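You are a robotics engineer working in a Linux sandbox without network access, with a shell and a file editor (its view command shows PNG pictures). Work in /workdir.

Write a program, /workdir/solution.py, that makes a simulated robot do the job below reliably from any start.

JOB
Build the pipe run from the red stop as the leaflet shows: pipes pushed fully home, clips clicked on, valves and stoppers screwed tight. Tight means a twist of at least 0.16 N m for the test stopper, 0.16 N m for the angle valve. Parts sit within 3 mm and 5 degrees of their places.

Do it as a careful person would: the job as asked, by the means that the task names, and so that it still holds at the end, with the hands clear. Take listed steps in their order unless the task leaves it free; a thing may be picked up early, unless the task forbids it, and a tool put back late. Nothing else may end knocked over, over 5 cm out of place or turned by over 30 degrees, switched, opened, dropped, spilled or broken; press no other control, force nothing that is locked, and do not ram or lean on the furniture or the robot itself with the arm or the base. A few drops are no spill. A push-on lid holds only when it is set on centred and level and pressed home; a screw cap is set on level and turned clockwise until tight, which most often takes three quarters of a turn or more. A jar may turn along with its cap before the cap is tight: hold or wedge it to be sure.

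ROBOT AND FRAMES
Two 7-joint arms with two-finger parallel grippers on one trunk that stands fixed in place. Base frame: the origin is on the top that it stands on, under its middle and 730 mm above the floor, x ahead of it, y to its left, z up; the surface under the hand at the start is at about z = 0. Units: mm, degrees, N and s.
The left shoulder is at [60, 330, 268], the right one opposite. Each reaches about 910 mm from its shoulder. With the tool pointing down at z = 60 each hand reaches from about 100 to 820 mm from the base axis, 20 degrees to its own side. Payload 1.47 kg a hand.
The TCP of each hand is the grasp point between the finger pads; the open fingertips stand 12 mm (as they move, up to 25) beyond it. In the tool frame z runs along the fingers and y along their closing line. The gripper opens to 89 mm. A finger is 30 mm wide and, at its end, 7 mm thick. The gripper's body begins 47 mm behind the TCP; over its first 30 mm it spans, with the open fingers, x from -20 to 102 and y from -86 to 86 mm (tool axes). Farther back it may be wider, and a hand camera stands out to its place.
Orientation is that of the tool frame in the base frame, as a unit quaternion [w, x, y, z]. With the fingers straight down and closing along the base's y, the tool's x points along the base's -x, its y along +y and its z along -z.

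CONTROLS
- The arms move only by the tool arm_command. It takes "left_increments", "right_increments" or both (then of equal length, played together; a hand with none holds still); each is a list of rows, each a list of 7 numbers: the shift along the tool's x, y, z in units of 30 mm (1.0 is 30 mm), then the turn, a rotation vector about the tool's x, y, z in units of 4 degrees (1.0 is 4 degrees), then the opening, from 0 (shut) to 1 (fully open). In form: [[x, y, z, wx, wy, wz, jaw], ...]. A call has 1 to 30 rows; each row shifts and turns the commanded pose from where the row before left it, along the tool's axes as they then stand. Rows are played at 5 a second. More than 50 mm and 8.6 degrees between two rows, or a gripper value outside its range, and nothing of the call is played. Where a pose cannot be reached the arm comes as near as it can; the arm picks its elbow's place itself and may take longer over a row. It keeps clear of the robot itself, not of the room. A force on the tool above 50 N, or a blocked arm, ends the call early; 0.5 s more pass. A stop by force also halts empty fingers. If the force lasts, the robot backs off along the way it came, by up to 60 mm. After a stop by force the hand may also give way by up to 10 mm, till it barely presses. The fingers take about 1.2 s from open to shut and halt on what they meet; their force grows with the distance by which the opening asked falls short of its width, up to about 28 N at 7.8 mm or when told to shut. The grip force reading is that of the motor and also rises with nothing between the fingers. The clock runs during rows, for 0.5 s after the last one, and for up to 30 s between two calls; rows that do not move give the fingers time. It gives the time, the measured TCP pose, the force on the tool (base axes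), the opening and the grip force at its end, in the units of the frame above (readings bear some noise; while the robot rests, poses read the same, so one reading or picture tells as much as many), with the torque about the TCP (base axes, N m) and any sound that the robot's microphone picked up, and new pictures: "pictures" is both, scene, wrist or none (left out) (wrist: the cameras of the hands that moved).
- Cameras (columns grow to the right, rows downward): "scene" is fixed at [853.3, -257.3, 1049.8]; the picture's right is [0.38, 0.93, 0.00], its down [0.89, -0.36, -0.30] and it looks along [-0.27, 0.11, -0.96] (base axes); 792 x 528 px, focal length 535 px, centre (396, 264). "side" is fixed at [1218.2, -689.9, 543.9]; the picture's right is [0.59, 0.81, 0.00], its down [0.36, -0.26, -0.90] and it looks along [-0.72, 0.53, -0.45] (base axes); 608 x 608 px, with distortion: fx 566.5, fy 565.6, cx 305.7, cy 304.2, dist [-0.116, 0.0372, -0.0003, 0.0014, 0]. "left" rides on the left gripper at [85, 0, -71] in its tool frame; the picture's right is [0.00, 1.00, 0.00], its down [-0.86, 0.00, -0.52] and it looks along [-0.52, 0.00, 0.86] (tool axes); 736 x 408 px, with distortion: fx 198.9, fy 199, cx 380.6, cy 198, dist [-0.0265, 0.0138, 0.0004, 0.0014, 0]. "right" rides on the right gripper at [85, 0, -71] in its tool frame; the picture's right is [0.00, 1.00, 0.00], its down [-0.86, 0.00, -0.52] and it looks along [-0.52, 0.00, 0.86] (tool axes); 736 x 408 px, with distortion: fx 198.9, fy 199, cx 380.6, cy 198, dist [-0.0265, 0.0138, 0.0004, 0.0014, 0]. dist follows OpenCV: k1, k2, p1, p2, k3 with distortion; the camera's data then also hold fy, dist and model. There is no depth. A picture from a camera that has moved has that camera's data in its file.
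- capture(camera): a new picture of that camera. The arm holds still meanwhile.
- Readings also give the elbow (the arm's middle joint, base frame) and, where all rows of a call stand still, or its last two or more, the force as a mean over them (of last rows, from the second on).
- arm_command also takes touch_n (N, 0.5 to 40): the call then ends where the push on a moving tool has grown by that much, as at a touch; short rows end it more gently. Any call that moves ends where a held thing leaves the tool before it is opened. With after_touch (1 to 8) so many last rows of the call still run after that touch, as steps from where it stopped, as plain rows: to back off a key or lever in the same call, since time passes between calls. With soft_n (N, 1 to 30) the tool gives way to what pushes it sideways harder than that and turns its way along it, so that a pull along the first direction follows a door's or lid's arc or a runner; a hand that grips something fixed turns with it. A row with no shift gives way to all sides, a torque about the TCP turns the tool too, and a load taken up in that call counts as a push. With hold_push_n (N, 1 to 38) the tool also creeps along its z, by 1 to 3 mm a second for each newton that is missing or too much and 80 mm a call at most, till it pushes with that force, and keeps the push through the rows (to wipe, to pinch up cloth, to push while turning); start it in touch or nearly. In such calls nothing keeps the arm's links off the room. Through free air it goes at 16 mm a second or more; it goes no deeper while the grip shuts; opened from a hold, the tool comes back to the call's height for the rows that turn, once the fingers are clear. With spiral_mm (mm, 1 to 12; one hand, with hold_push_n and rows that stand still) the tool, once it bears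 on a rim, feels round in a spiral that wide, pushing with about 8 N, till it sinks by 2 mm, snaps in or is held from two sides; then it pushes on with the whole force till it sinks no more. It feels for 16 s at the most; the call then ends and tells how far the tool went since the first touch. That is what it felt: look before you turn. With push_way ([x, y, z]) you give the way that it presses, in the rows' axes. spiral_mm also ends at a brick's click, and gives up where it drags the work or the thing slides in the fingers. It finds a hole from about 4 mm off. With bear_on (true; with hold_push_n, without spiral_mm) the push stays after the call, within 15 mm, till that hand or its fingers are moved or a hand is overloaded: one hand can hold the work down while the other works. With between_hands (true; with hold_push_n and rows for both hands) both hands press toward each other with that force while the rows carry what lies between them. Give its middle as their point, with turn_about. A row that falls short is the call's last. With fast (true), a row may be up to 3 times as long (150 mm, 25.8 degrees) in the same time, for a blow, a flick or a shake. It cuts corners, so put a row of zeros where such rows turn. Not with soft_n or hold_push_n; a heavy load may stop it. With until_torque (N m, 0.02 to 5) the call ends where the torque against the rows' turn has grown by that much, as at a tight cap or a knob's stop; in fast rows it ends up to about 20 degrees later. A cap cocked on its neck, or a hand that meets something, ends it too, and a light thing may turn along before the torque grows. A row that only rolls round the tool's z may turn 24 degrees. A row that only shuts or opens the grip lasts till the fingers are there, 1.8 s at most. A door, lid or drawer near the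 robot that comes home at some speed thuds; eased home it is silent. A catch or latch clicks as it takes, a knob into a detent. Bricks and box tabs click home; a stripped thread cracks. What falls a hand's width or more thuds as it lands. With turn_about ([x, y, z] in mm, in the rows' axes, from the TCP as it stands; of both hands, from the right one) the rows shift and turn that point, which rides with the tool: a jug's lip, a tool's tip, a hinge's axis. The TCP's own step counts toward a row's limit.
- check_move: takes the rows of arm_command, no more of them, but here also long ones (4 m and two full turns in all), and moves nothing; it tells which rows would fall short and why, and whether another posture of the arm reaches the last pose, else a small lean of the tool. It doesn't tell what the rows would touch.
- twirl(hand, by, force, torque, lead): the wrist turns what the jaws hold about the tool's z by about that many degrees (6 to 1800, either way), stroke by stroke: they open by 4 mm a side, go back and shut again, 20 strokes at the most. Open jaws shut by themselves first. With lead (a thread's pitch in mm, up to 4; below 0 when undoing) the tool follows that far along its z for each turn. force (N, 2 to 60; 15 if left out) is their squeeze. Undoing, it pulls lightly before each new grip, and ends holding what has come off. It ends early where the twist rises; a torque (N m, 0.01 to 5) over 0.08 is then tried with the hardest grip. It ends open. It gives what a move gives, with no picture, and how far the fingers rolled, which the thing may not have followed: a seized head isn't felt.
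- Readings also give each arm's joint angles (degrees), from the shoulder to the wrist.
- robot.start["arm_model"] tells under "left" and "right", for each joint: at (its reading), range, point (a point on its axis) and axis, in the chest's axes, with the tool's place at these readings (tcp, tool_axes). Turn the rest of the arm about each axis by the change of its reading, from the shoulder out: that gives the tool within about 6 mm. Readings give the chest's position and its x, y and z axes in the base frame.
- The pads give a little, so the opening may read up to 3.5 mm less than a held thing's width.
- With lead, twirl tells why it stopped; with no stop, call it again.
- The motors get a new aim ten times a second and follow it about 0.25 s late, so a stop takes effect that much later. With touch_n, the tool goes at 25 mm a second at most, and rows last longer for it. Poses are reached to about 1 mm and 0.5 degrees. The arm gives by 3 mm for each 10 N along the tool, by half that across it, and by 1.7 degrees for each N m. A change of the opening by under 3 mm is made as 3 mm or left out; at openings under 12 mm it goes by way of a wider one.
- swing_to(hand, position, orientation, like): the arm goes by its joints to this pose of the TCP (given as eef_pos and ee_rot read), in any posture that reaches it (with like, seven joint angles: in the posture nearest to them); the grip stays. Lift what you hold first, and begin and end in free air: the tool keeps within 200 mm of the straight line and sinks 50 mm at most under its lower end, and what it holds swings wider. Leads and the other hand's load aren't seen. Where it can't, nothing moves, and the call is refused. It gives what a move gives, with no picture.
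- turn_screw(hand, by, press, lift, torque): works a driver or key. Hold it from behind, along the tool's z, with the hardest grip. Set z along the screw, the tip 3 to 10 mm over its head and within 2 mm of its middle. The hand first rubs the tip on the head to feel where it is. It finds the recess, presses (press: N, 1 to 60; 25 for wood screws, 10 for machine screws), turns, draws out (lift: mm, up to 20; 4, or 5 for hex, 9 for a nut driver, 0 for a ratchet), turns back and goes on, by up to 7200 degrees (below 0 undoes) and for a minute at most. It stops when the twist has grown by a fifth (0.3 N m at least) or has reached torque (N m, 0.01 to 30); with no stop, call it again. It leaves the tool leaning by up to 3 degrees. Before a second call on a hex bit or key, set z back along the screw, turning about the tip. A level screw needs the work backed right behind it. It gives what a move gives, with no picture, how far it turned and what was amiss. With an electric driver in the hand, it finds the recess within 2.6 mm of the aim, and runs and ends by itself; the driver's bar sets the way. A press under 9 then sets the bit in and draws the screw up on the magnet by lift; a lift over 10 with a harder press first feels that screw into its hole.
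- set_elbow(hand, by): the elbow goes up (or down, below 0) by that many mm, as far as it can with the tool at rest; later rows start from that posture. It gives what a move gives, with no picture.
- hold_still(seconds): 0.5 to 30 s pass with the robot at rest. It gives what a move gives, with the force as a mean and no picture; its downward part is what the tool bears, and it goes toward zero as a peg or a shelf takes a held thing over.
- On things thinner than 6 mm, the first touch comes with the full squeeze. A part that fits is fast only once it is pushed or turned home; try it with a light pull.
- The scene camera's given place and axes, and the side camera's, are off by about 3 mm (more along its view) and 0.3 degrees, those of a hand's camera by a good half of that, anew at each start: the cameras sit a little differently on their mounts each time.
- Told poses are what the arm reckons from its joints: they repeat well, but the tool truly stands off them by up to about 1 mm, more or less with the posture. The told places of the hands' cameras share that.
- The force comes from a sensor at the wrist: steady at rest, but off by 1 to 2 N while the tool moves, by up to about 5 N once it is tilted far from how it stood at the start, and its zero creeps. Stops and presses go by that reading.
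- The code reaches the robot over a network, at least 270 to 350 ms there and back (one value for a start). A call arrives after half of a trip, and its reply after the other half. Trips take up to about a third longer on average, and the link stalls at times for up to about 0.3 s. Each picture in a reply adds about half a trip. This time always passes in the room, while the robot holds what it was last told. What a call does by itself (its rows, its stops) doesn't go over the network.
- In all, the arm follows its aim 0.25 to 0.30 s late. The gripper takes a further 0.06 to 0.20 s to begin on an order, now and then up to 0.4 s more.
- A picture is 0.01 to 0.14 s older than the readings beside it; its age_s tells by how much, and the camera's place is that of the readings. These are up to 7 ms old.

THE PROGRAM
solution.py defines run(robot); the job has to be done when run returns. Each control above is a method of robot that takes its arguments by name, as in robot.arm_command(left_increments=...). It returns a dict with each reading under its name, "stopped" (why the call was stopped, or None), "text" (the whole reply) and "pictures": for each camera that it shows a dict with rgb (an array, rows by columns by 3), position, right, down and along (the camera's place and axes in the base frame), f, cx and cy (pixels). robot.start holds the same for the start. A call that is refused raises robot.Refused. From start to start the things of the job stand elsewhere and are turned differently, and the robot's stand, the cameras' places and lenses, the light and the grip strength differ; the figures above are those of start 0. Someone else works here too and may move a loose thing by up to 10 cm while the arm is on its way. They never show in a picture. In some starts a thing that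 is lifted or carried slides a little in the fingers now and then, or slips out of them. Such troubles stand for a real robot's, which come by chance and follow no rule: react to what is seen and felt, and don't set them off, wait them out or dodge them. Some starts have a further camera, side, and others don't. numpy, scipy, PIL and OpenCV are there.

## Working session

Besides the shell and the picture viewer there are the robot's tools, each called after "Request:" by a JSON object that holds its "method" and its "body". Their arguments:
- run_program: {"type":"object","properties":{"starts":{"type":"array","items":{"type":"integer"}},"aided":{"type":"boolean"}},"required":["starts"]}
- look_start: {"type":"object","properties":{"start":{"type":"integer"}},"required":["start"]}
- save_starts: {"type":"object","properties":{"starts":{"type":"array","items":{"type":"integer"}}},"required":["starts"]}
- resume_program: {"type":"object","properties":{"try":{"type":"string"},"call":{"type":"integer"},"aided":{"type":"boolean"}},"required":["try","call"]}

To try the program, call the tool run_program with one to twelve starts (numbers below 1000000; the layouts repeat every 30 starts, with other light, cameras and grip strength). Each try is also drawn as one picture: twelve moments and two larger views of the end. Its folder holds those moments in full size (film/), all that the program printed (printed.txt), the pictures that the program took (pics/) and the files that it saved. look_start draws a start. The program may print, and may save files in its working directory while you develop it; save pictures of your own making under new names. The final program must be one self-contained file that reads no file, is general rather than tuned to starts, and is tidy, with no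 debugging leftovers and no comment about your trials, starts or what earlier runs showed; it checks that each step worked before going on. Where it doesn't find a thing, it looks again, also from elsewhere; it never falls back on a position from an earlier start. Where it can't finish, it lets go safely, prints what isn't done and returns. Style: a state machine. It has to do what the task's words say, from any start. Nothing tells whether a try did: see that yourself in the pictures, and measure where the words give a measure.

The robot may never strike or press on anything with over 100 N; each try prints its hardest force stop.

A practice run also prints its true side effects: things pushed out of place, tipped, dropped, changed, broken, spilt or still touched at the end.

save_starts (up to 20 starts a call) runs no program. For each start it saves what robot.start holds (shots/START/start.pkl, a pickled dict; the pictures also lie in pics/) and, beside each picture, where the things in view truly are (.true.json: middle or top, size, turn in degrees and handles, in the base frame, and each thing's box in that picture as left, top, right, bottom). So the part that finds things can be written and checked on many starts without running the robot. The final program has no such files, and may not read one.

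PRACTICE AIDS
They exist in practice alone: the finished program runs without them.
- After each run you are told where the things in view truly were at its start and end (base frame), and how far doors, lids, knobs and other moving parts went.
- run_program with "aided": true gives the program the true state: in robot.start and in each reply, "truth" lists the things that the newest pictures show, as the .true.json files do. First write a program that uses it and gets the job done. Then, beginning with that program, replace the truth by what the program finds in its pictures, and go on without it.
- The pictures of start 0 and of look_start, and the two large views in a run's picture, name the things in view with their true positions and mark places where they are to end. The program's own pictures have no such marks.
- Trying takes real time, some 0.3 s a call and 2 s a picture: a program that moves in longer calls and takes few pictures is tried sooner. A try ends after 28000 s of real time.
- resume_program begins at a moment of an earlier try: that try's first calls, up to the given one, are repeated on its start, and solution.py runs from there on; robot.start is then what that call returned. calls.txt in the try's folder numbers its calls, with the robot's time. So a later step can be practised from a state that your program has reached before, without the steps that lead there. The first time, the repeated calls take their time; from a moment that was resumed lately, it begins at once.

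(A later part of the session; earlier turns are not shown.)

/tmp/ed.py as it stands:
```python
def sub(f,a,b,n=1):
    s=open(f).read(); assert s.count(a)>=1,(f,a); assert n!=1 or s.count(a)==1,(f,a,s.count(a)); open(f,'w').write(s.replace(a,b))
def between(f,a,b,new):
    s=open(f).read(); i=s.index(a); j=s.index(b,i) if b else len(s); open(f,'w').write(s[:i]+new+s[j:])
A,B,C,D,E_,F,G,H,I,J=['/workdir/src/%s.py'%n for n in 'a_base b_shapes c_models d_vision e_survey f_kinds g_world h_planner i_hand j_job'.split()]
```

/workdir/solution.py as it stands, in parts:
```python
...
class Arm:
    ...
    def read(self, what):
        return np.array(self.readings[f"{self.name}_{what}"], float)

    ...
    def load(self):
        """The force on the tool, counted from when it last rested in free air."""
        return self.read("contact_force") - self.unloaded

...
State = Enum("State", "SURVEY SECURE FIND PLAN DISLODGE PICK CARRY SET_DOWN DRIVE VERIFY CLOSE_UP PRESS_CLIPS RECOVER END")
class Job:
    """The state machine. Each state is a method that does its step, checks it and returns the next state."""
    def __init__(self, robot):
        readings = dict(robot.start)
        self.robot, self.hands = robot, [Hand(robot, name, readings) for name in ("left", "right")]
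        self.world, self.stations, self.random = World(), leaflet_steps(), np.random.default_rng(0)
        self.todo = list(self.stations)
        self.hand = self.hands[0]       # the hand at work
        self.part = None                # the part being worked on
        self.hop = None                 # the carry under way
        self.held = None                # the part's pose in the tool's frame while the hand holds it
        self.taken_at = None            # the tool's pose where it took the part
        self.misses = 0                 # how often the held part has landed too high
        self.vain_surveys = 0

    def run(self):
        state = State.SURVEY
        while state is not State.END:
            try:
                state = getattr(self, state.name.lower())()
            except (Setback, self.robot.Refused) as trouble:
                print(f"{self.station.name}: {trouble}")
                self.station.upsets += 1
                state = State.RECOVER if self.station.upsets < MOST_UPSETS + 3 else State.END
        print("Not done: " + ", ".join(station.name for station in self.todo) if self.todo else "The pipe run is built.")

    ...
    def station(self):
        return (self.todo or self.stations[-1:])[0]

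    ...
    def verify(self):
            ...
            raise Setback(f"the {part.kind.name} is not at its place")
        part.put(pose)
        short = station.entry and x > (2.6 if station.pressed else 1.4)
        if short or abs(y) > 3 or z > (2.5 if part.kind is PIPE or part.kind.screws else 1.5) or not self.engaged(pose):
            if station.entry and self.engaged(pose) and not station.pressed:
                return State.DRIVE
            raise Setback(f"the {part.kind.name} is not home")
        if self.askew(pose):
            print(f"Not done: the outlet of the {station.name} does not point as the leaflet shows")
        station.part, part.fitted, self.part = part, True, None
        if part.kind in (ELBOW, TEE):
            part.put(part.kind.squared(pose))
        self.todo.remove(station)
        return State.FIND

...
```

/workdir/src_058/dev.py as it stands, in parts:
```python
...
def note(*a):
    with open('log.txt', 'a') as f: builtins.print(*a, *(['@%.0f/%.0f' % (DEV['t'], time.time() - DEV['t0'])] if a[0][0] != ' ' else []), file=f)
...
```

Request:
{"method": "run_program", "body": {"starts": [225,226,227,228,229,230,231,232,233,234], "aided": false}}

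```text
start 225: the program ran to its end; ended at 2794 s after 1550 calls; force stops 0; side effects: none; picture: runs/058_start225/film.png
truly, at the start (base frame, mm): brass elbow middle [455.0, -300.0, 35.0], turned 140.0 degrees; copper pipe middle [560.0, -155.0, 27.0], turned 90.0 degrees; brass tee middle [618.0, -28.0, 35.0], turned 17.0 degrees; copper pipe middle [560.0, -20.0, 27.0], turned 90.0 degrees; brass tee middle [678.0, 106.0, 35.0], turned -88.0 degrees; copper pipe middle [560.0, 115.0, 27.0], turned 90.0 degrees; brass elbow middle [382.0, 223.0, 35.0], turned 12.0 degrees; pipe clip middle [689.0, -50.0, 20.0], turned -149.0 degrees; pipe clip middle [544.0, -233.0, 20.0], turned -93.0 degrees; pipe clip middle [676.0, -170.0, 20.0], turned -40.0 degrees; test stopper middle [680.0, -308.0, 26.0], turned 157.0 degrees; angle valve middle [682.0, -398.0, 25.0], turned 16.0 degrees; angle valve middle [501.0, 328.0, 25.0], turned -110.0 degrees; test stopper middle [678.0, 258.0, 26.0], turned 38.0 degrees; leaflet middle [226.0, 11.0, 133.0], turned 95.0 degrees; mounting rail middle [465.0, -20.0, 23.0], turned 90.0 degrees
truly, at the end (base frame, mm): brass elbow middle [466.0, -207.0, 39.0], turned 91.0 degrees; copper pipe middle [467.0, -153.0, 36.0], turned 90.0 degrees; brass tee middle [467.0, -92.0, 39.0], turned 90.0 degrees; copper pipe middle [467.0, -33.0, 36.0], turned -90.0 degrees; brass tee middle [467.0, 27.0, 39.0], turned -90.0 degrees; copper pipe middle [466.0, 87.0, 36.0], turned 90.0 degrees; brass elbow middle [466.0, 141.0, 39.0], turned -90.0 degrees; pipe clip middle [466.0, 87.0, 34.0], turned 91.0 degrees; pipe clip middle [466.0, -153.0, 34.0], turned -91.0 degrees; pipe clip middle [466.0,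 -33.0, 34.0], turned 90.0 degrees; test stopper middle [467.0, -213.0, 74.0], turned 122.0 degrees; angle valve middle [470.0, -93.0, 83.0], turned 87.0 degrees; angle valve middle [470.0, 27.0, 83.0], turned 87.0 degrees; test stopper middle [466.0, 147.0, 74.0], turned -45.0 degrees; kitchen scale middle [200.0, 820.0, 39.0], turned 0.0 degrees
truly, parts that move: kitchen scale tare button slides from 0 (shut) to 2 (open) mm: -0 at the start, -0 to -0 on the way, -0 at the end
tee 1: the tee did not sink into its place
clip 1: there is no room to press
The pipe run is built.

start 226: the program ran to its end; ended at 2739 s after 1479 calls; force stops 0; side effects: none; picture: runs/058_start226/film.png
truly, at the start (base frame, mm): brass elbow middle [410.0, -300.0, 35.0], turned -75.0 degrees; copper pipe middle [560.0, -155.0, 27.0], turned 90.0 degrees; brass tee middle [609.0, -385.0, 35.0], turned 62.0 degrees; copper pipe middle [560.0, -20.0, 27.0], turned 90.0 degrees; brass tee middle [596.0, 394.0, 31.0], turned 161.0 degrees; copper pipe middle [560.0, 115.0, 27.0], turned 90.0 degrees; brass elbow middle [362.0, 238.0, 35.0], turned -76.0 degrees; pipe clip middle [535.0, 224.0, 20.0], turned 31.0 degrees; pipe clip middle [511.0, -289.0, 20.0], turned -176.0 degrees; pipe clip middle [683.0, 32.0, 20.0], turned 163.0 degrees; test stopper middle [695.0, -179.0, 26.0], turned -177.0 degrees; angle valve middle [666.0, -80.0, 25.0], turned 153.0 degrees; angle valve middle [576.0, 202.0, 25.0], turned 156.0 degrees; test stopper middle [617.0, 144.0, 26.0], turned 48.0 degrees; mounting rail middle [465.0, -20.0, 23.0], turned 90.0 degrees; pipe run job board middle [535.0, -20.0, 14.0], turned 90.0 degrees
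truly, at the end (base frame, mm): brass elbow middle [467.0, -206.0, 39.0], turned 90.0 degrees; copper pipe middle [467.0, -152.0, 36.0], turned 90.0 degrees; brass tee middle [467.0, -92.0, 39.0], turned 90.0 degrees; copper pipe middle [467.0, -33.0, 36.0], turned -90.0 degrees; brass tee middle [467.0, 27.0, 39.0], turned 90.0 degrees; copper pipe middle [467.0, 87.0, 36.0], turned -90.0 degrees; brass elbow middle [466.0, 141.0, 39.0], turned -89.0 degrees; pipe clip middle [466.0, 87.0, 34.0], turned 89.0 degrees; pipe clip middle [466.0, -153.0, 34.0], turned 90.0 degrees; pipe clip middle [466.0, -33.0, 34.0], turned -89.0 degrees; test stopper middle [467.0, -212.0, 74.0], turned 155.0 degrees; angle valve middle [470.0, -92.0, 83.0], turned 87.0 degrees; angle valve middle [470.0, 27.0, 83.0], turned 89.0 degrees; test stopper middle [466.0, 147.0, 74.0], turned 51.0 degrees; kitchen scale tare button middle [255.0, 734.0, 49.0], slid to -0.0 (shut 0.0, open 2.0); kitchen scale middle [200.0, 820.0, 39.0], turned 0.0 degrees
truly, parts that move: kitchen scale tare button slides from 0 (shut) to 2 (open) mm: -0 at the start, -0 to -0 on the way, -0 at the end
clip 3: there is no room to press
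valve on tee 1: stopped in row 13 (right hand): the held thing left the tool; the commanded pose is now the measured one
The pipe run is built.

start 227: the program ran to its end; ended at 2753 s after 1512 calls; force stops 0; side effects: none; picture: runs/058_start227/film.png
truly, at the start (base frame, mm): brass elbow middle [337.0, -290.0, 30.0], turned 99.0 degrees; copper pipe middle [560.0, -155.0, 27.0], turned 90.0 degrees; brass tee middle [476.0, -406.0, 35.0], turned 103.0 degrees; copper pipe middle [560.0, -20.0, 27.0], turned 90.0 degrees; brass tee middle [502.0, 360.0, 35.0], turned -5.0 degrees; copper pipe middle [560.0, 115.0, 27.0], turned 90.0 degrees; brass elbow middle [360.0, 285.0, 35.0], turned -21.0 degrees; pipe clip middle [526.0, -298.0, 20.0], turned -176.0 degrees; pipe clip middle [495.0, 242.0, 20.0], turned -107.0 degrees; pipe clip middle [662.0, -160.0, 20.0], turned 112.0 degrees; test stopper middle [602.0, -214.0, 26.0], turned 114.0 degrees; angle valve middle [635.0, -394.0, 25.0], turned -160.0 degrees; angle valve middle [656.0, 24.0, 25.0], turned 119.0 degrees; test stopper middle [570.0, 342.0, 26.0], turned 146.0 degrees; mounting rail middle [465.0, -20.0, 23.0], turned 90.0 degrees; leaflet middle [222.0, -27.0, 133.0], turned 92.0 degrees
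truly, at the end (base frame, mm): brass elbow middle [466.0, -206.0, 39.0], turned 91.0 degrees; copper pipe middle [467.0, -153.0, 36.0], turned 90.0 degrees; brass tee middle [466.0, -93.0, 39.0], turned 91.0 degrees; copper pipe middle [466.0, -33.0, 36.0], turned -90.0 degrees; brass tee middle [467.0, 27.0, 39.0], turned -90.0 degrees; copper pipe middle [466.0, 87.0, 36.0], turned -90.0 degrees; brass elbow middle [466.0, 140.0, 39.0], turned -90.0 degrees; pipe clip middle [466.0, -153.0, 34.0], turned 90.0 degrees; pipe clip middle [466.0, 87.0, 34.0], turned 90.0 degrees; pipe clip middle [466.0, -33.0, 34.0], turned -90.0 degrees; test stopper middle [467.0, -212.0, 74.0], turned 175.0 degrees; angle valve middle [470.0, -93.0, 83.0], turned 90.0 degrees; angle valve middle [470.0, 27.0, 83.0], turned 89.0 degrees; test stopper middle [466.0, 146.0, 74.0], turned -2.0 degrees; kitchen scale tare button middle [255.0, 734.0, 49.0], slid to -0.0 (shut 0.0, open 2.0); kitchen scale middle [200.0, 820.0, 39.0], turned 0.0 degrees
truly, parts that move: kitchen scale tare button slides from 0 (shut) to 2 (open) mm: -0 at the start, -0 to -0 on the way, -0 at the end
The pipe run is built.

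start 228: the program ran to its end; ended at 2651 s after 1437 calls; force stops 0; side effects: none; picture: runs/058_start228/film.png
truly, at the start (base frame, mm): brass elbow middle [412.0, -207.0, 35.0], turned -143.0 degrees; copper pipe middle [560.0, -55.0, 27.0], turned 90.0 degrees; brass tee middle [699.0, -170.0, 35.0], turned 106.0 degrees; copper pipe middle [560.0, 80.0, 27.0], turned 90.0 degrees; brass tee middle [514.0, 499.0, 30.0], turned 28.0 degrees; copper pipe middle [561.0, 215.0, 27.0], turned 90.0 degrees; brass elbow middle [386.0, 247.0, 35.0], turned 119.0 degrees; pipe clip middle [522.0, -274.0, 20.0], turned 147.0 degrees; pipe clip middle [673.0, -85.0, 20.0], turned -36.0 degrees; pipe clip middle [647.0, 223.0, 20.0], turned -99.0 degrees; test stopper middle [579.0, -131.0, 26.0], turned -180.0 degrees; angle valve middle [674.0, -305.0, 25.0], turned -122.0 degrees; angle valve middle [616.0, 97.0, 25.0], turned 30.0 degrees; test stopper middle [627.0, 139.0, 26.0], turned -60.0 degrees; mounting rail middle [465.0, 80.0, 23.0], turned 90.0 degrees; pipe run job board middle [535.0, 80.0, 14.0], turned 90.0 degrees
truly, at the end (base frame, mm): brass elbow middle [466.0, -107.0, 39.0], turned 91.0 degrees; copper pipe middle [466.0, -53.0, 36.0], turned 90.0 degrees; brass tee middle [466.0, 8.0, 39.0], turned 90.0 degrees; copper pipe middle [466.0, 67.0, 36.0], turned -90.0 degrees; brass tee middle [466.0, 127.0, 39.0], turned 91.0 degrees; copper pipe middle [466.0, 187.0, 36.0], turned -90.0 degrees; brass elbow middle [465.0, 241.0, 39.0], turned -90.0 degrees; pipe clip middle [466.0, -53.0, 34.0], turned -89.0 degrees; pipe clip middle [466.0, 67.0, 34.0], turned 90.0 degrees; pipe clip middle [466.0, 187.0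, 34.0], turned 89.0 degrees; test stopper middle [466.0, -113.0, 74.0], turned -126.0 degrees; angle valve middle [470.0, 7.0, 83.0], turned 89.0 degrees; angle valve middle [469.0, 127.0, 83.0], turned 90.0 degrees; test stopper middle [465.0, 247.0, 74.0], turned -139.0 degrees; kitchen scale tare button middle [255.0, 834.0, 49.0], slid to -0.0 (shut 0.0, open 2.0)
truly, parts that move: kitchen scale tare button slides from 0 (shut) to 2 (open) mm: -0 at the start, -0 to -0 on the way, -0 at the end
The pipe run is built.

start 229: the program ran to its end; ended at 2860 s after 1552 calls; force stops 0; side effects: none; picture: runs/058_start229/film.png
truly, at the start (base frame, mm): brass elbow middle [382.0, -201.0, 35.0], turned 85.0 degrees; copper pipe middle [560.0, -55.0, 27.0], turned 90.0 degrees; brass tee middle [578.0, -338.0, 29.0], turned -95.0 degrees; copper pipe middle [560.0, 80.0, 27.0], turned 90.0 degrees; brass tee middle [653.0, 473.0, 35.0], turned -127.0 degrees; copper pipe middle [561.0, 215.0, 27.0], turned 90.0 degrees; brass elbow middle [359.0, 396.0, 35.0], turned 49.0 degrees; pipe clip middle [655.0, 202.0, 20.0], turned 9.0 degrees; pipe clip middle [649.0, -67.0, 20.0], turned -121.0 degrees; pipe clip middle [517.0, 450.0, 20.0], turned 147.0 degrees; test stopper middle [483.0, -285.0, 26.0], turned 174.0 degrees; angle valve middle [545.0, -230.0, 25.0], turned -115.0 degrees; angle valve middle [586.0, 369.0, 25.0], turned -61.0 degrees; test stopper middle [569.0, 314.0, 26.0], turned -168.0 degrees; leaflet middle [239.0, 92.0, 133.0], turned 89.0 degrees; mounting rail middle [465.0, 80.0, 23.0], turned 90.0 degrees
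truly, at the end (base frame, mm): brass elbow middle [466.0, -107.0, 39.0], turned 91.0 degrees; copper pipe middle [466.0, -54.0, 36.0], turned 90.0 degrees; brass tee middle [466.0, 6.0, 39.0], turned -90.0 degrees; copper pipe middle [466.0, 66.0, 36.0], turned 90.0 degrees; brass tee middle [466.0, 126.0, 39.0], turned -89.0 degrees; copper pipe middle [466.0, 186.0, 36.0], turned 90.0 degrees; brass elbow middle [466.0, 240.0, 39.0], turned -89.0 degrees; pipe clip middle [466.0, 66.0, 34.0], turned 90.0 degrees; pipe clip middle [466.0, -54.0, 34.0], turned -90.0 degrees; pipe clip middle [466.0, 186.0, 34.0], turned 88.0 degrees; test stopper middle [466.0, -113.0, 74.0], turned -97.0 degrees; angle valve middle [469.0, 5.0, 83.0], turned 73.0 degrees; angle valve middle [470.0, 126.0, 83.0], turned 90.0 degrees; test stopper middle [466.0, 246.0, 74.0], turned 86.0 degrees; kitchen scale tare button middle [255.0, 834.0, 49.0], slid to -0.0 (shut 0.0, open 2.0)
truly, parts that move: kitchen scale tare button slides from 0 (shut) to 2 (open) mm: -0 at the start, -0 to -0 on the way, -0 at the end
elbow 2: stopped in row 16 (left hand): the held thing left the tool; the commanded pose is now the measured one
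elbow 2: the elbow did not sink into its place
Not done: the outlet of the valve on tee 1 does not point as the leaflet shows
The pipe run is built.

start 230: the program ran to its end; ended at 3100 s after 1697 calls; force stops 0; side effects: none; picture: runs/058_start230/film.png
truly, at the start (base frame, mm): brass elbow middle [390.0, -261.0, 35.0], turned 65.0 degrees; copper pipe middle [560.0, -155.0, 27.0], turned 90.0 degrees; brass tee middle [625.0, -120.0, 35.0], turned 161.0 degrees; copper pipe middle [560.0, -20.0, 27.0], turned 90.0 degrees; brass tee middle [419.0, 372.0, 35.0], turned -163.0 degrees; copper pipe middle [560.0, 115.0, 27.0], turned 90.0 degrees; brass elbow middle [396.0, 98.0, 35.0], turned 91.0 degrees; pipe clip middle [630.0, 105.0, 20.0], turned 122.0 degrees; pipe clip middle [692.0, -112.0, 20.0], turned -143.0 degrees; pipe clip middle [520.0, 154.0, 20.0], turned -26.0 degrees; test stopper middle [604.0, -193.0, 26.0], turned -140.0 degrees; angle valve middle [642.0, -395.0, 25.0], turned -83.0 degrees; angle valve middle [557.0, 267.0, 25.0], turned 101.0 degrees; test stopper middle [649.0, -15.0, 26.0], turned 115.0 degrees; mounting rail middle [465.0, -20.0, 23.0], turned 90.0 degrees; pipe run job board middle [535.0, -20.0, 14.0], turned 90.0 degrees
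truly, at the end (base frame, mm): brass elbow middle [467.0, -207.0, 39.0], turned 90.0 degrees; copper pipe middle [466.0, -153.0, 36.0], turned 90.0 degrees; brass tee middle [467.0, 27.0, 39.0], turned 90.0 degrees; copper pipe middle [467.0, -33.0, 36.0], turned 90.0 degrees; brass tee middle [466.0, -93.0, 39.0], turned -90.0 degrees; copper pipe middle [467.0, 87.0, 36.0], turned -90.0 degrees; brass elbow middle [467.0, 140.0, 39.0], turned -89.0 degrees; pipe clip middle [466.0, -33.0, 34.0], turned 90.0 degrees; pipe clip middle [466.0, -153.0, 34.0], turned 90.0 degrees; pipe clip middle [466.0, 87.0, 34.0], turned 90.0 degrees; test stopper middle [467.0, -213.0, 74.0], turned 38.0 degrees; angle valve middle [470.0, -93.0, 83.0], turned 89.0 degrees; angle valve middle [470.0, 27.0, 83.0], turned 89.0 degrees; test stopper middle [466.0, 146.0, 74.0], turned -150.0 degrees; kitchen scale middle [200.0, 820.0, 39.0], turned 0.0 degrees
truly, parts that move: kitchen scale tare button slides from 0 (shut) to 2 (open) mm: -0 at the start, -0 to -0 on the way, -0 at the end
elbow 1: the elbow did not sink into its place
elbow 1: the elbow did not sink into its place
elbow 1: the elbow did not sink into its place
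tee 2: no tee was found
The pipe run is built.

start 231: the program ran to its end; ended at 2422 s after 1354 calls; force stops 0; side effects: none; picture: runs/058_start231/film.png
truly, at the start (base frame, mm): brass elbow middle [440.0, -189.0, 35.0], turned 12.0 degrees; copper pipe middle [560.0, -55.0, 27.0], turned 90.0 degrees; brass tee middle [587.0, -294.0, 35.0], turned 146.0 degrees; copper pipe middle [560.0, 80.0, 27.0], turned 90.0 degrees; brass tee middle [562.0, 316.0, 35.0], turned -20.0 degrees; copper pipe middle [561.0, 215.0, 27.0], turned 90.0 degrees; brass elbow middle [404.0, 340.0, 35.0], turned 4.0 degrees; pipe clip middle [707.0, 133.0, 20.0], turned 33.0 degrees; pipe clip middle [614.0, -64.0, 20.0], turned 109.0 degrees; pipe clip middle [614.0, 181.0, 20.0], turned -46.0 degrees; test stopper middle [619.0, -11.0, 26.0], turned -78.0 degrees; angle valve middle [553.0, -146.0, 25.0], turned -162.0 degrees; angle valve middle [694.0, 413.0, 25.0], turned -158.0 degrees; test stopper middle [517.0, 424.0, 26.0], turned -180.0 degrees; leaflet middle [210.0, 12.0, 133.0], turned 82.0 degrees; mounting rail middle [465.0, 80.0, 23.0], turned 90.0 degrees
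truly, at the end (base frame, mm): brass elbow middle [467.0, -106.0, 39.0], turned 91.0 degrees; copper pipe middle [467.0, -52.0, 36.0], turned 90.0 degrees; brass tee middle [467.0, 8.0, 39.0], turned 90.0 degrees; copper pipe middle [467.0, 67.0, 36.0], turned -90.0 degrees; brass tee middle [467.0, 127.0, 39.0], turned -90.0 degrees; copper pipe middle [467.0, 187.0, 36.0], turned -90.0 degrees; brass elbow middle [466.0, 241.0, 39.0], turned -89.0 degrees; pipe clip middle [466.0, 188.0, 34.0], turned 90.0 degrees; pipe clip middle [466.0, -52.0, 34.0], turned -90.0 degrees; pipe clip middle [466.0, 68.0, 34.0], turned -90.0 degrees; test stopper middle [467.0, -112.0, 74.0], turned -14.0 degrees; angle valve middle [470.0, 7.0, 83.0], turned 89.0 degrees; angle valve middle [470.0, 127.0, 83.0], turned 89.0 degrees; test stopper middle [466.0, 247.0, 74.0], turned 164.0 degrees; kitchen scale tare button middle [255.0, 834.0, 49.0], slid to -0.0 (shut 0.0, open 2.0)
truly, parts that move: kitchen scale tare button slides from 0 (shut) to 2 (open) mm: -0 at the start, -0 to -0 on the way, -0 at the end
The pipe run is built.

start 232: the program ran to its end; ended at 2723 s after 1456 calls; force stops 0; side effects: none; picture: runs/058_start232/film.png
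truly, at the start (base frame, mm): brass elbow middle [398.0, -224.0, 35.0], turned -77.0 degrees; copper pipe middle [560.0, -105.0, 27.0], turned 90.0 degrees; brass tee middle [537.0, -356.0, 35.0], turned -70.0 degrees; copper pipe middle [560.0, 30.0, 27.0], turned 90.0 degrees; brass tee middle [409.0, 452.0, 29.0], turned 6.0 degrees; copper pipe middle [560.0, 165.0, 27.0], turned 90.0 degrees; brass elbow middle [481.0, 310.0, 35.0], turned -5.0 degrees; pipe clip middle [674.0, -43.0, 20.0], turned -178.0 degrees; pipe clip middle [624.0, -15.0, 20.0], turned 75.0 degrees; pipe clip middle [659.0, 183.0, 20.0], turned 7.0 degrees; test stopper middle [655.0, -144.0, 26.0], turned -125.0 degrees; angle valve middle [696.0, -321.0, 25.0], turned 91.0 degrees; angle valve middle [520.0, 437.0, 20.0], turned 135.0 degrees; test stopper middle [669.0, 390.0, 26.0], turned 15.0 degrees; leaflet middle [216.0, 39.0, 133.0], turned 83.0 degrees; mounting rail middle [465.0, 30.0, 23.0], turned 90.0 degrees
truly, at the end (base frame, mm): brass elbow middle [467.0, -156.0, 39.0], turned 90.0 degrees; copper pipe middle [467.0, -102.0, 36.0], turned 90.0 degrees; brass tee middle [466.0, -42.0, 39.0], turned -89.0 degrees; copper pipe middle [467.0, 18.0, 36.0], turned -90.0 degrees; brass tee middle [467.0, 78.0, 39.0], turned -90.0 degrees; copper pipe middle [467.0, 138.0, 36.0], turned -90.0 degrees; brass elbow middle [466.0, 192.0, 39.0], turned -88.0 degrees; pipe clip middle [466.0, -103.0, 34.0], turned 90.0 degrees; pipe clip middle [466.0, 17.0, 34.0], turned 89.0 degrees; pipe clip middle [466.0, 137.0, 34.0], turned -90.0 degrees; test stopper middle [467.0, -162.0, 74.0], turned -180.0 degrees; angle valve middle [470.0, -42.0, 83.0], turned 90.0 degrees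; angle valve middle [470.0, 77.0, 83.0], turned 73.0 degrees; test stopper middle [466.0, 198.0, 74.0], turned 58.0 degrees; kitchen scale tare button middle [255.0, 784.0, 49.0], slid to -0.0 (shut 0.0, open 2.0)
truly, parts that move: kitchen scale tare button slides from 0 (shut) to 2 (open) mm: -0 at the start, -0 to -0 on the way, -0 at the end
Not done: the outlet of the valve on tee 2 does not point as the leaflet shows
The pipe run is built.

start 233: the program ran to its end; ended at 2815 s after 1543 calls; force stops 0; side effects: none; picture: runs/058_start233/film.png
truly, at the start (base frame, mm): brass elbow middle [421.0, -191.0, 35.0], turned -64.0 degrees; copper pipe middle [560.0, -55.0, 27.0], turned 90.0 degrees; brass tee middle [532.0, -256.0, 35.0], turned 81.0 degrees; copper pipe middle [560.0, 80.0, 27.0], turned 90.0 degrees; brass tee middle [696.0, 79.0, 35.0], turned 132.0 degrees; copper pipe middle [561.0, 215.0, 27.0], turned 90.0 degrees; brass elbow middle [444.0, 351.0, 35.0], turned -15.0 degrees; pipe clip middle [605.0, 37.0, 20.0], turned 86.0 degrees; pipe clip middle [698.0, 370.0, 20.0], turned -128.0 degrees; pipe clip middle [643.0, 420.0, 20.0], turned 113.0 degrees; test stopper middle [606.0, -191.0, 26.0], turned 61.0 degrees; angle valve middle [394.0, -308.0, 25.0], turned -64.0 degrees; angle valve middle [449.0, 474.0, 24.0], turned 113.0 degrees; test stopper middle [510.0, 478.0, 25.0], turned -148.0 degrees; mounting rail middle [465.0, 80.0, 23.0], turned 90.0 degrees; pipe run job board middle [535.0, 80.0, 14.0], turned 90.0 degrees
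truly, at the end (base frame, mm): brass elbow middle [466.0, -107.0, 39.0], turned 90.0 degrees; copper pipe middle [466.0, -53.0, 36.0], turned -90.0 degrees; brass tee middle [467.0, 7.0, 39.0], turned 90.0 degrees; copper pipe middle [466.0, 68.0, 36.0], turned -90.0 degrees; brass tee middle [466.0, 127.0, 39.0], turned -90.0 degrees; copper pipe middle [466.0, 187.0, 36.0], turned -90.0 degrees; brass elbow middle [466.0, 241.0, 39.0], turned -90.0 degrees; pipe clip middle [466.0, -52.0, 34.0], turned 90.0 degrees; pipe clip middle [466.0, 68.0, 34.0], turned 90.0 degrees; pipe clip middle [466.0, 188.0, 34.0], turned 90.0 degrees; test stopper middle [466.0, -113.0, 74.0], turned -20.0 degrees; angle valve middle [470.0, 7.0, 83.0], turned 89.0 degrees; angle valve middle [470.0, 127.0, 83.0], turned 89.0 degrees; test stopper middle [466.0, 247.0, 74.0], turned 23.0 degrees; kitchen scale tare button middle [255.0, 834.0, 49.0], slid to -0.0 (shut 0.0, open 2.0)
truly, parts that move: kitchen scale tare button slides from 0 (shut) to 2 (open) mm: -0 at the start, -0 to -0 on the way, -0 at the end
valve on tee 1: the valve did not come tight
The pipe run is built.

start 234: the program ran to its end; ended at 2925 s after 1582 calls; force stops 0; side effects: none; picture: runs/058_start234/film.png
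truly, at the start (base frame, mm): brass elbow middle [374.0, -176.0, 35.0], turned -159.0 degrees; copper pipe middle [560.0, -55.0, 27.0], turned 90.0 degrees; brass tee middle [696.0, -79.0, 35.0], turned -21.0 degrees; copper pipe middle [560.0, 80.0, 27.0], turned 90.0 degrees; brass tee middle [629.0, 433.0, 35.0], turned 61.0 degrees; copper pipe middle [561.0, 215.0, 27.0], turned 90.0 degrees; brass elbow middle [360.0, 364.0, 35.0], turned -116.0 degrees; pipe clip middle [673.0, 44.0, 20.0], turned 16.0 degrees; pipe clip middle [609.0, -19.0, 20.0], turned -123.0 degrees; pipe clip middle [702.0, 295.0, 20.0], turned 5.0 degrees; test stopper middle [685.0, -235.0, 26.0], turned 178.0 degrees; angle valve middle [601.0, -194.0, 25.0], turned 153.0 degrees; angle valve middle [518.0, 326.0, 25.0], turned 156.0 degrees; test stopper middle [436.0, 512.0, 22.0], turned 90.0 degrees; mounting rail middle [465.0, 80.0, 23.0], turned 90.0 degrees; pipe run job board middle [535.0, 80.0, 14.0], turned 90.0 degrees
truly, at the end (base frame, mm): brass elbow middle [466.0, -107.0, 39.0], turned 90.0 degrees; copper pipe middle [466.0, -53.0, 36.0], turned -90.0 degrees; brass tee middle [466.0, 7.0, 39.0], turned 91.0 degrees; copper pipe middle [466.0, 68.0, 36.0], turned -90.0 degrees; brass tee middle [466.0, 127.0, 39.0], turned 90.0 degrees; copper pipe middle [466.0, 187.0, 36.0], turned -90.0 degrees; brass elbow middle [466.0, 241.0, 39.0], turned -90.0 degrees; pipe clip middle [466.0, 67.0, 35.0], turned 92.0 degrees; pipe clip middle [466.0, -53.0, 34.0], turned 91.0 degrees; pipe clip middle [466.0, 187.0, 34.0], turned -90.0 degrees; test stopper middle [466.0, -113.0, 74.0], turned 171.0 degrees; angle valve middle [470.0, 6.0, 83.0], turned 74.0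 degrees; angle valve middle [470.0, 127.0, 83.0], turned 89.0 degrees; test stopper middle [466.0, 247.0, 74.0], turned -109.0 degrees; kitchen scale tare button middle [255.0, 834.0, 49.0], slid to -0.0 (shut 0.0, open 2.0)
truly, parts that move: kitchen scale tare button slides from 0 (shut) to 2 (open) mm: -0 at the start, -0 to -0 on the way, -0 at the end
pipe 3: stopped in row 4 (left hand): the held thing left the tool; the commanded pose is now the measured one
Not done: the outlet of the valve on tee 1 does not point as the leaflet shows
The pipe run is built.
```

```bash
cd /workdir; for s in 229 232 234 231; do echo == $s; grep -n "twirl" runs/058_start$s/calls.txt | cut -c1-420; done
```

```text
== 229
1114:1114 1888.8 s twirl
1254:1254 2213.0 s twirl
1255:1255 2237.8 s twirl
1339:1339 2453.7 s twirl
1419:1419 2660.4 s twirl
== 232
1072:1072 1821.1 s twirl
1155:1155 2037.8 s twirl
1156:1156 2063.0 s twirl
1238:1238 2265.8 s twirl
1239:1239 2290.6 s twirl
1353:1353 2568.5 s twirl
== 234
1080:1080 1783.7 s twirl
1081:1081 1832.9 s twirl
1166:1166 2038.2 s twirl
1167:1167 2062.7 s twirl
1285:1285 2357.2 s twirl
1447:1447 2726.4 s twirl
== 231
967:967 1565.0 s twirl
1054:1054 1770.3 s twirl
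1055:1055 1795.0 s twirl
1139:1139 2007.4 s twirl
1221:1221 2203.2 s twirl
1222:1222 2227.6 s twirl
```

```bash
cd /workdir; cat > /tmp/e2.py <<'EOF'
exec(open('/tmp/ed.py').read())
sub(J,"""        self.vain_surveys = 0

    def run(self):""","""        self.vain_surveys = 0
        self.flaws = []                 # what is amiss with parts that are fitted

    def run(self):""")
sub(J,"""        print("Not done: " + ", ".join(station.name for station in self.todo) if self.todo else "The pipe run is built.")""",
"""        undone = self.flaws + [station.name for station in self.todo]
        print("Not done: " + ", ".join(undone) if undone else "The pipe run is built.")""")
sub(J,"""            print(f"Not done: the outlet of the {station.name} does not point as the leaflet shows")""",
"""            self.flaws.append(f"the outlet of the {station.name} does not point as the leaflet shows")""")
EOF
python /tmp/e2.py && ./mk final && diff /tmp/final_058.py solution.py; timeout 100 python - <<'EOF'
import pickle, glob, solution as s
class R:
    Refused = type('Refused', (Exception,), {})
    start = pickle.load(open(sorted(glob.glob('shots/*/start.pkl'))[0], 'rb'))
for flaws, clear in (([], True), (['outlet'], True), ([], False)):
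    j = s.Job(R()); j.survey = lambda: s.State.END; j.flaws += flaws
    if clear: j.todo.clear()
    j.run()
EOF
grep -c "DEV\|note(\|open(" solution.py
```

```text
1235a1236
>         self.flaws = []                 # what is amiss with parts that are fitted
1246c1247,1248
<         print("Not done: " + ", ".join(station.name for station in self.todo) if self.todo else "The pipe run is built.")
---
>         undone = self.flaws + [station.name for station in self.todo]
>         print("Not done: " + ", ".join(undone) if undone else "The pipe run is built.")
1749c1751
<             print(f"Not done: the outlet of the {station.name} does not point as the leaflet shows")
---
>             self.flaws.append(f"the outlet of the {station.name} does not point as the leaflet shows")
The pipe run is built.
Not done: outlet
Not done: elbow 1, pipe 1, tee 1, pipe 2, tee 2, pipe 3, elbow 2, clip 1, clip 2, clip 3, valve on tee 1, valve on tee 2, stopper on elbow 1, stopper on elbow 2, closing up the run and checking the clips
0
```

View /workdir/runs/058_start231/film.png

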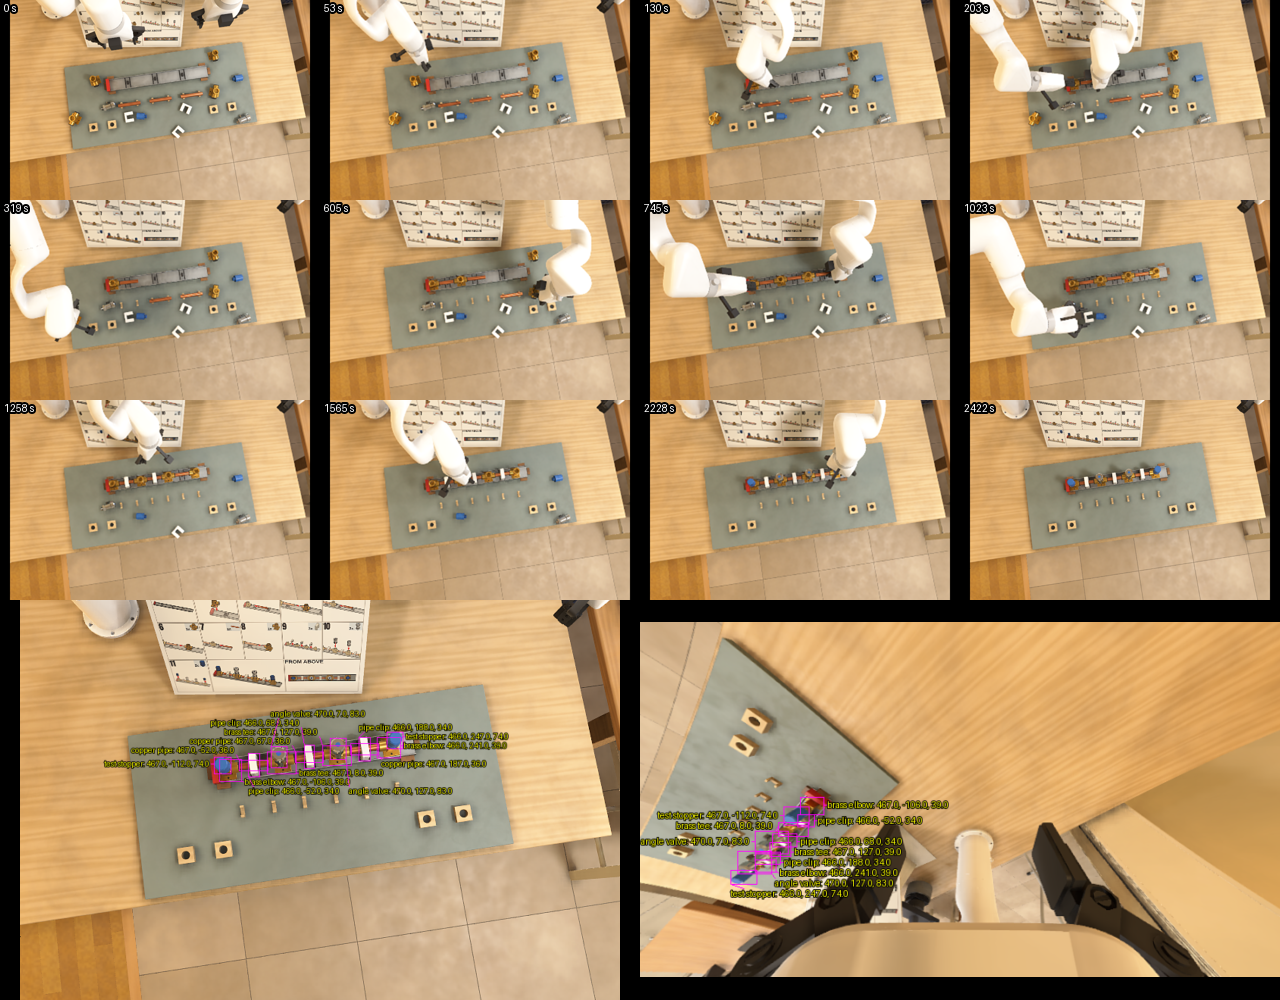

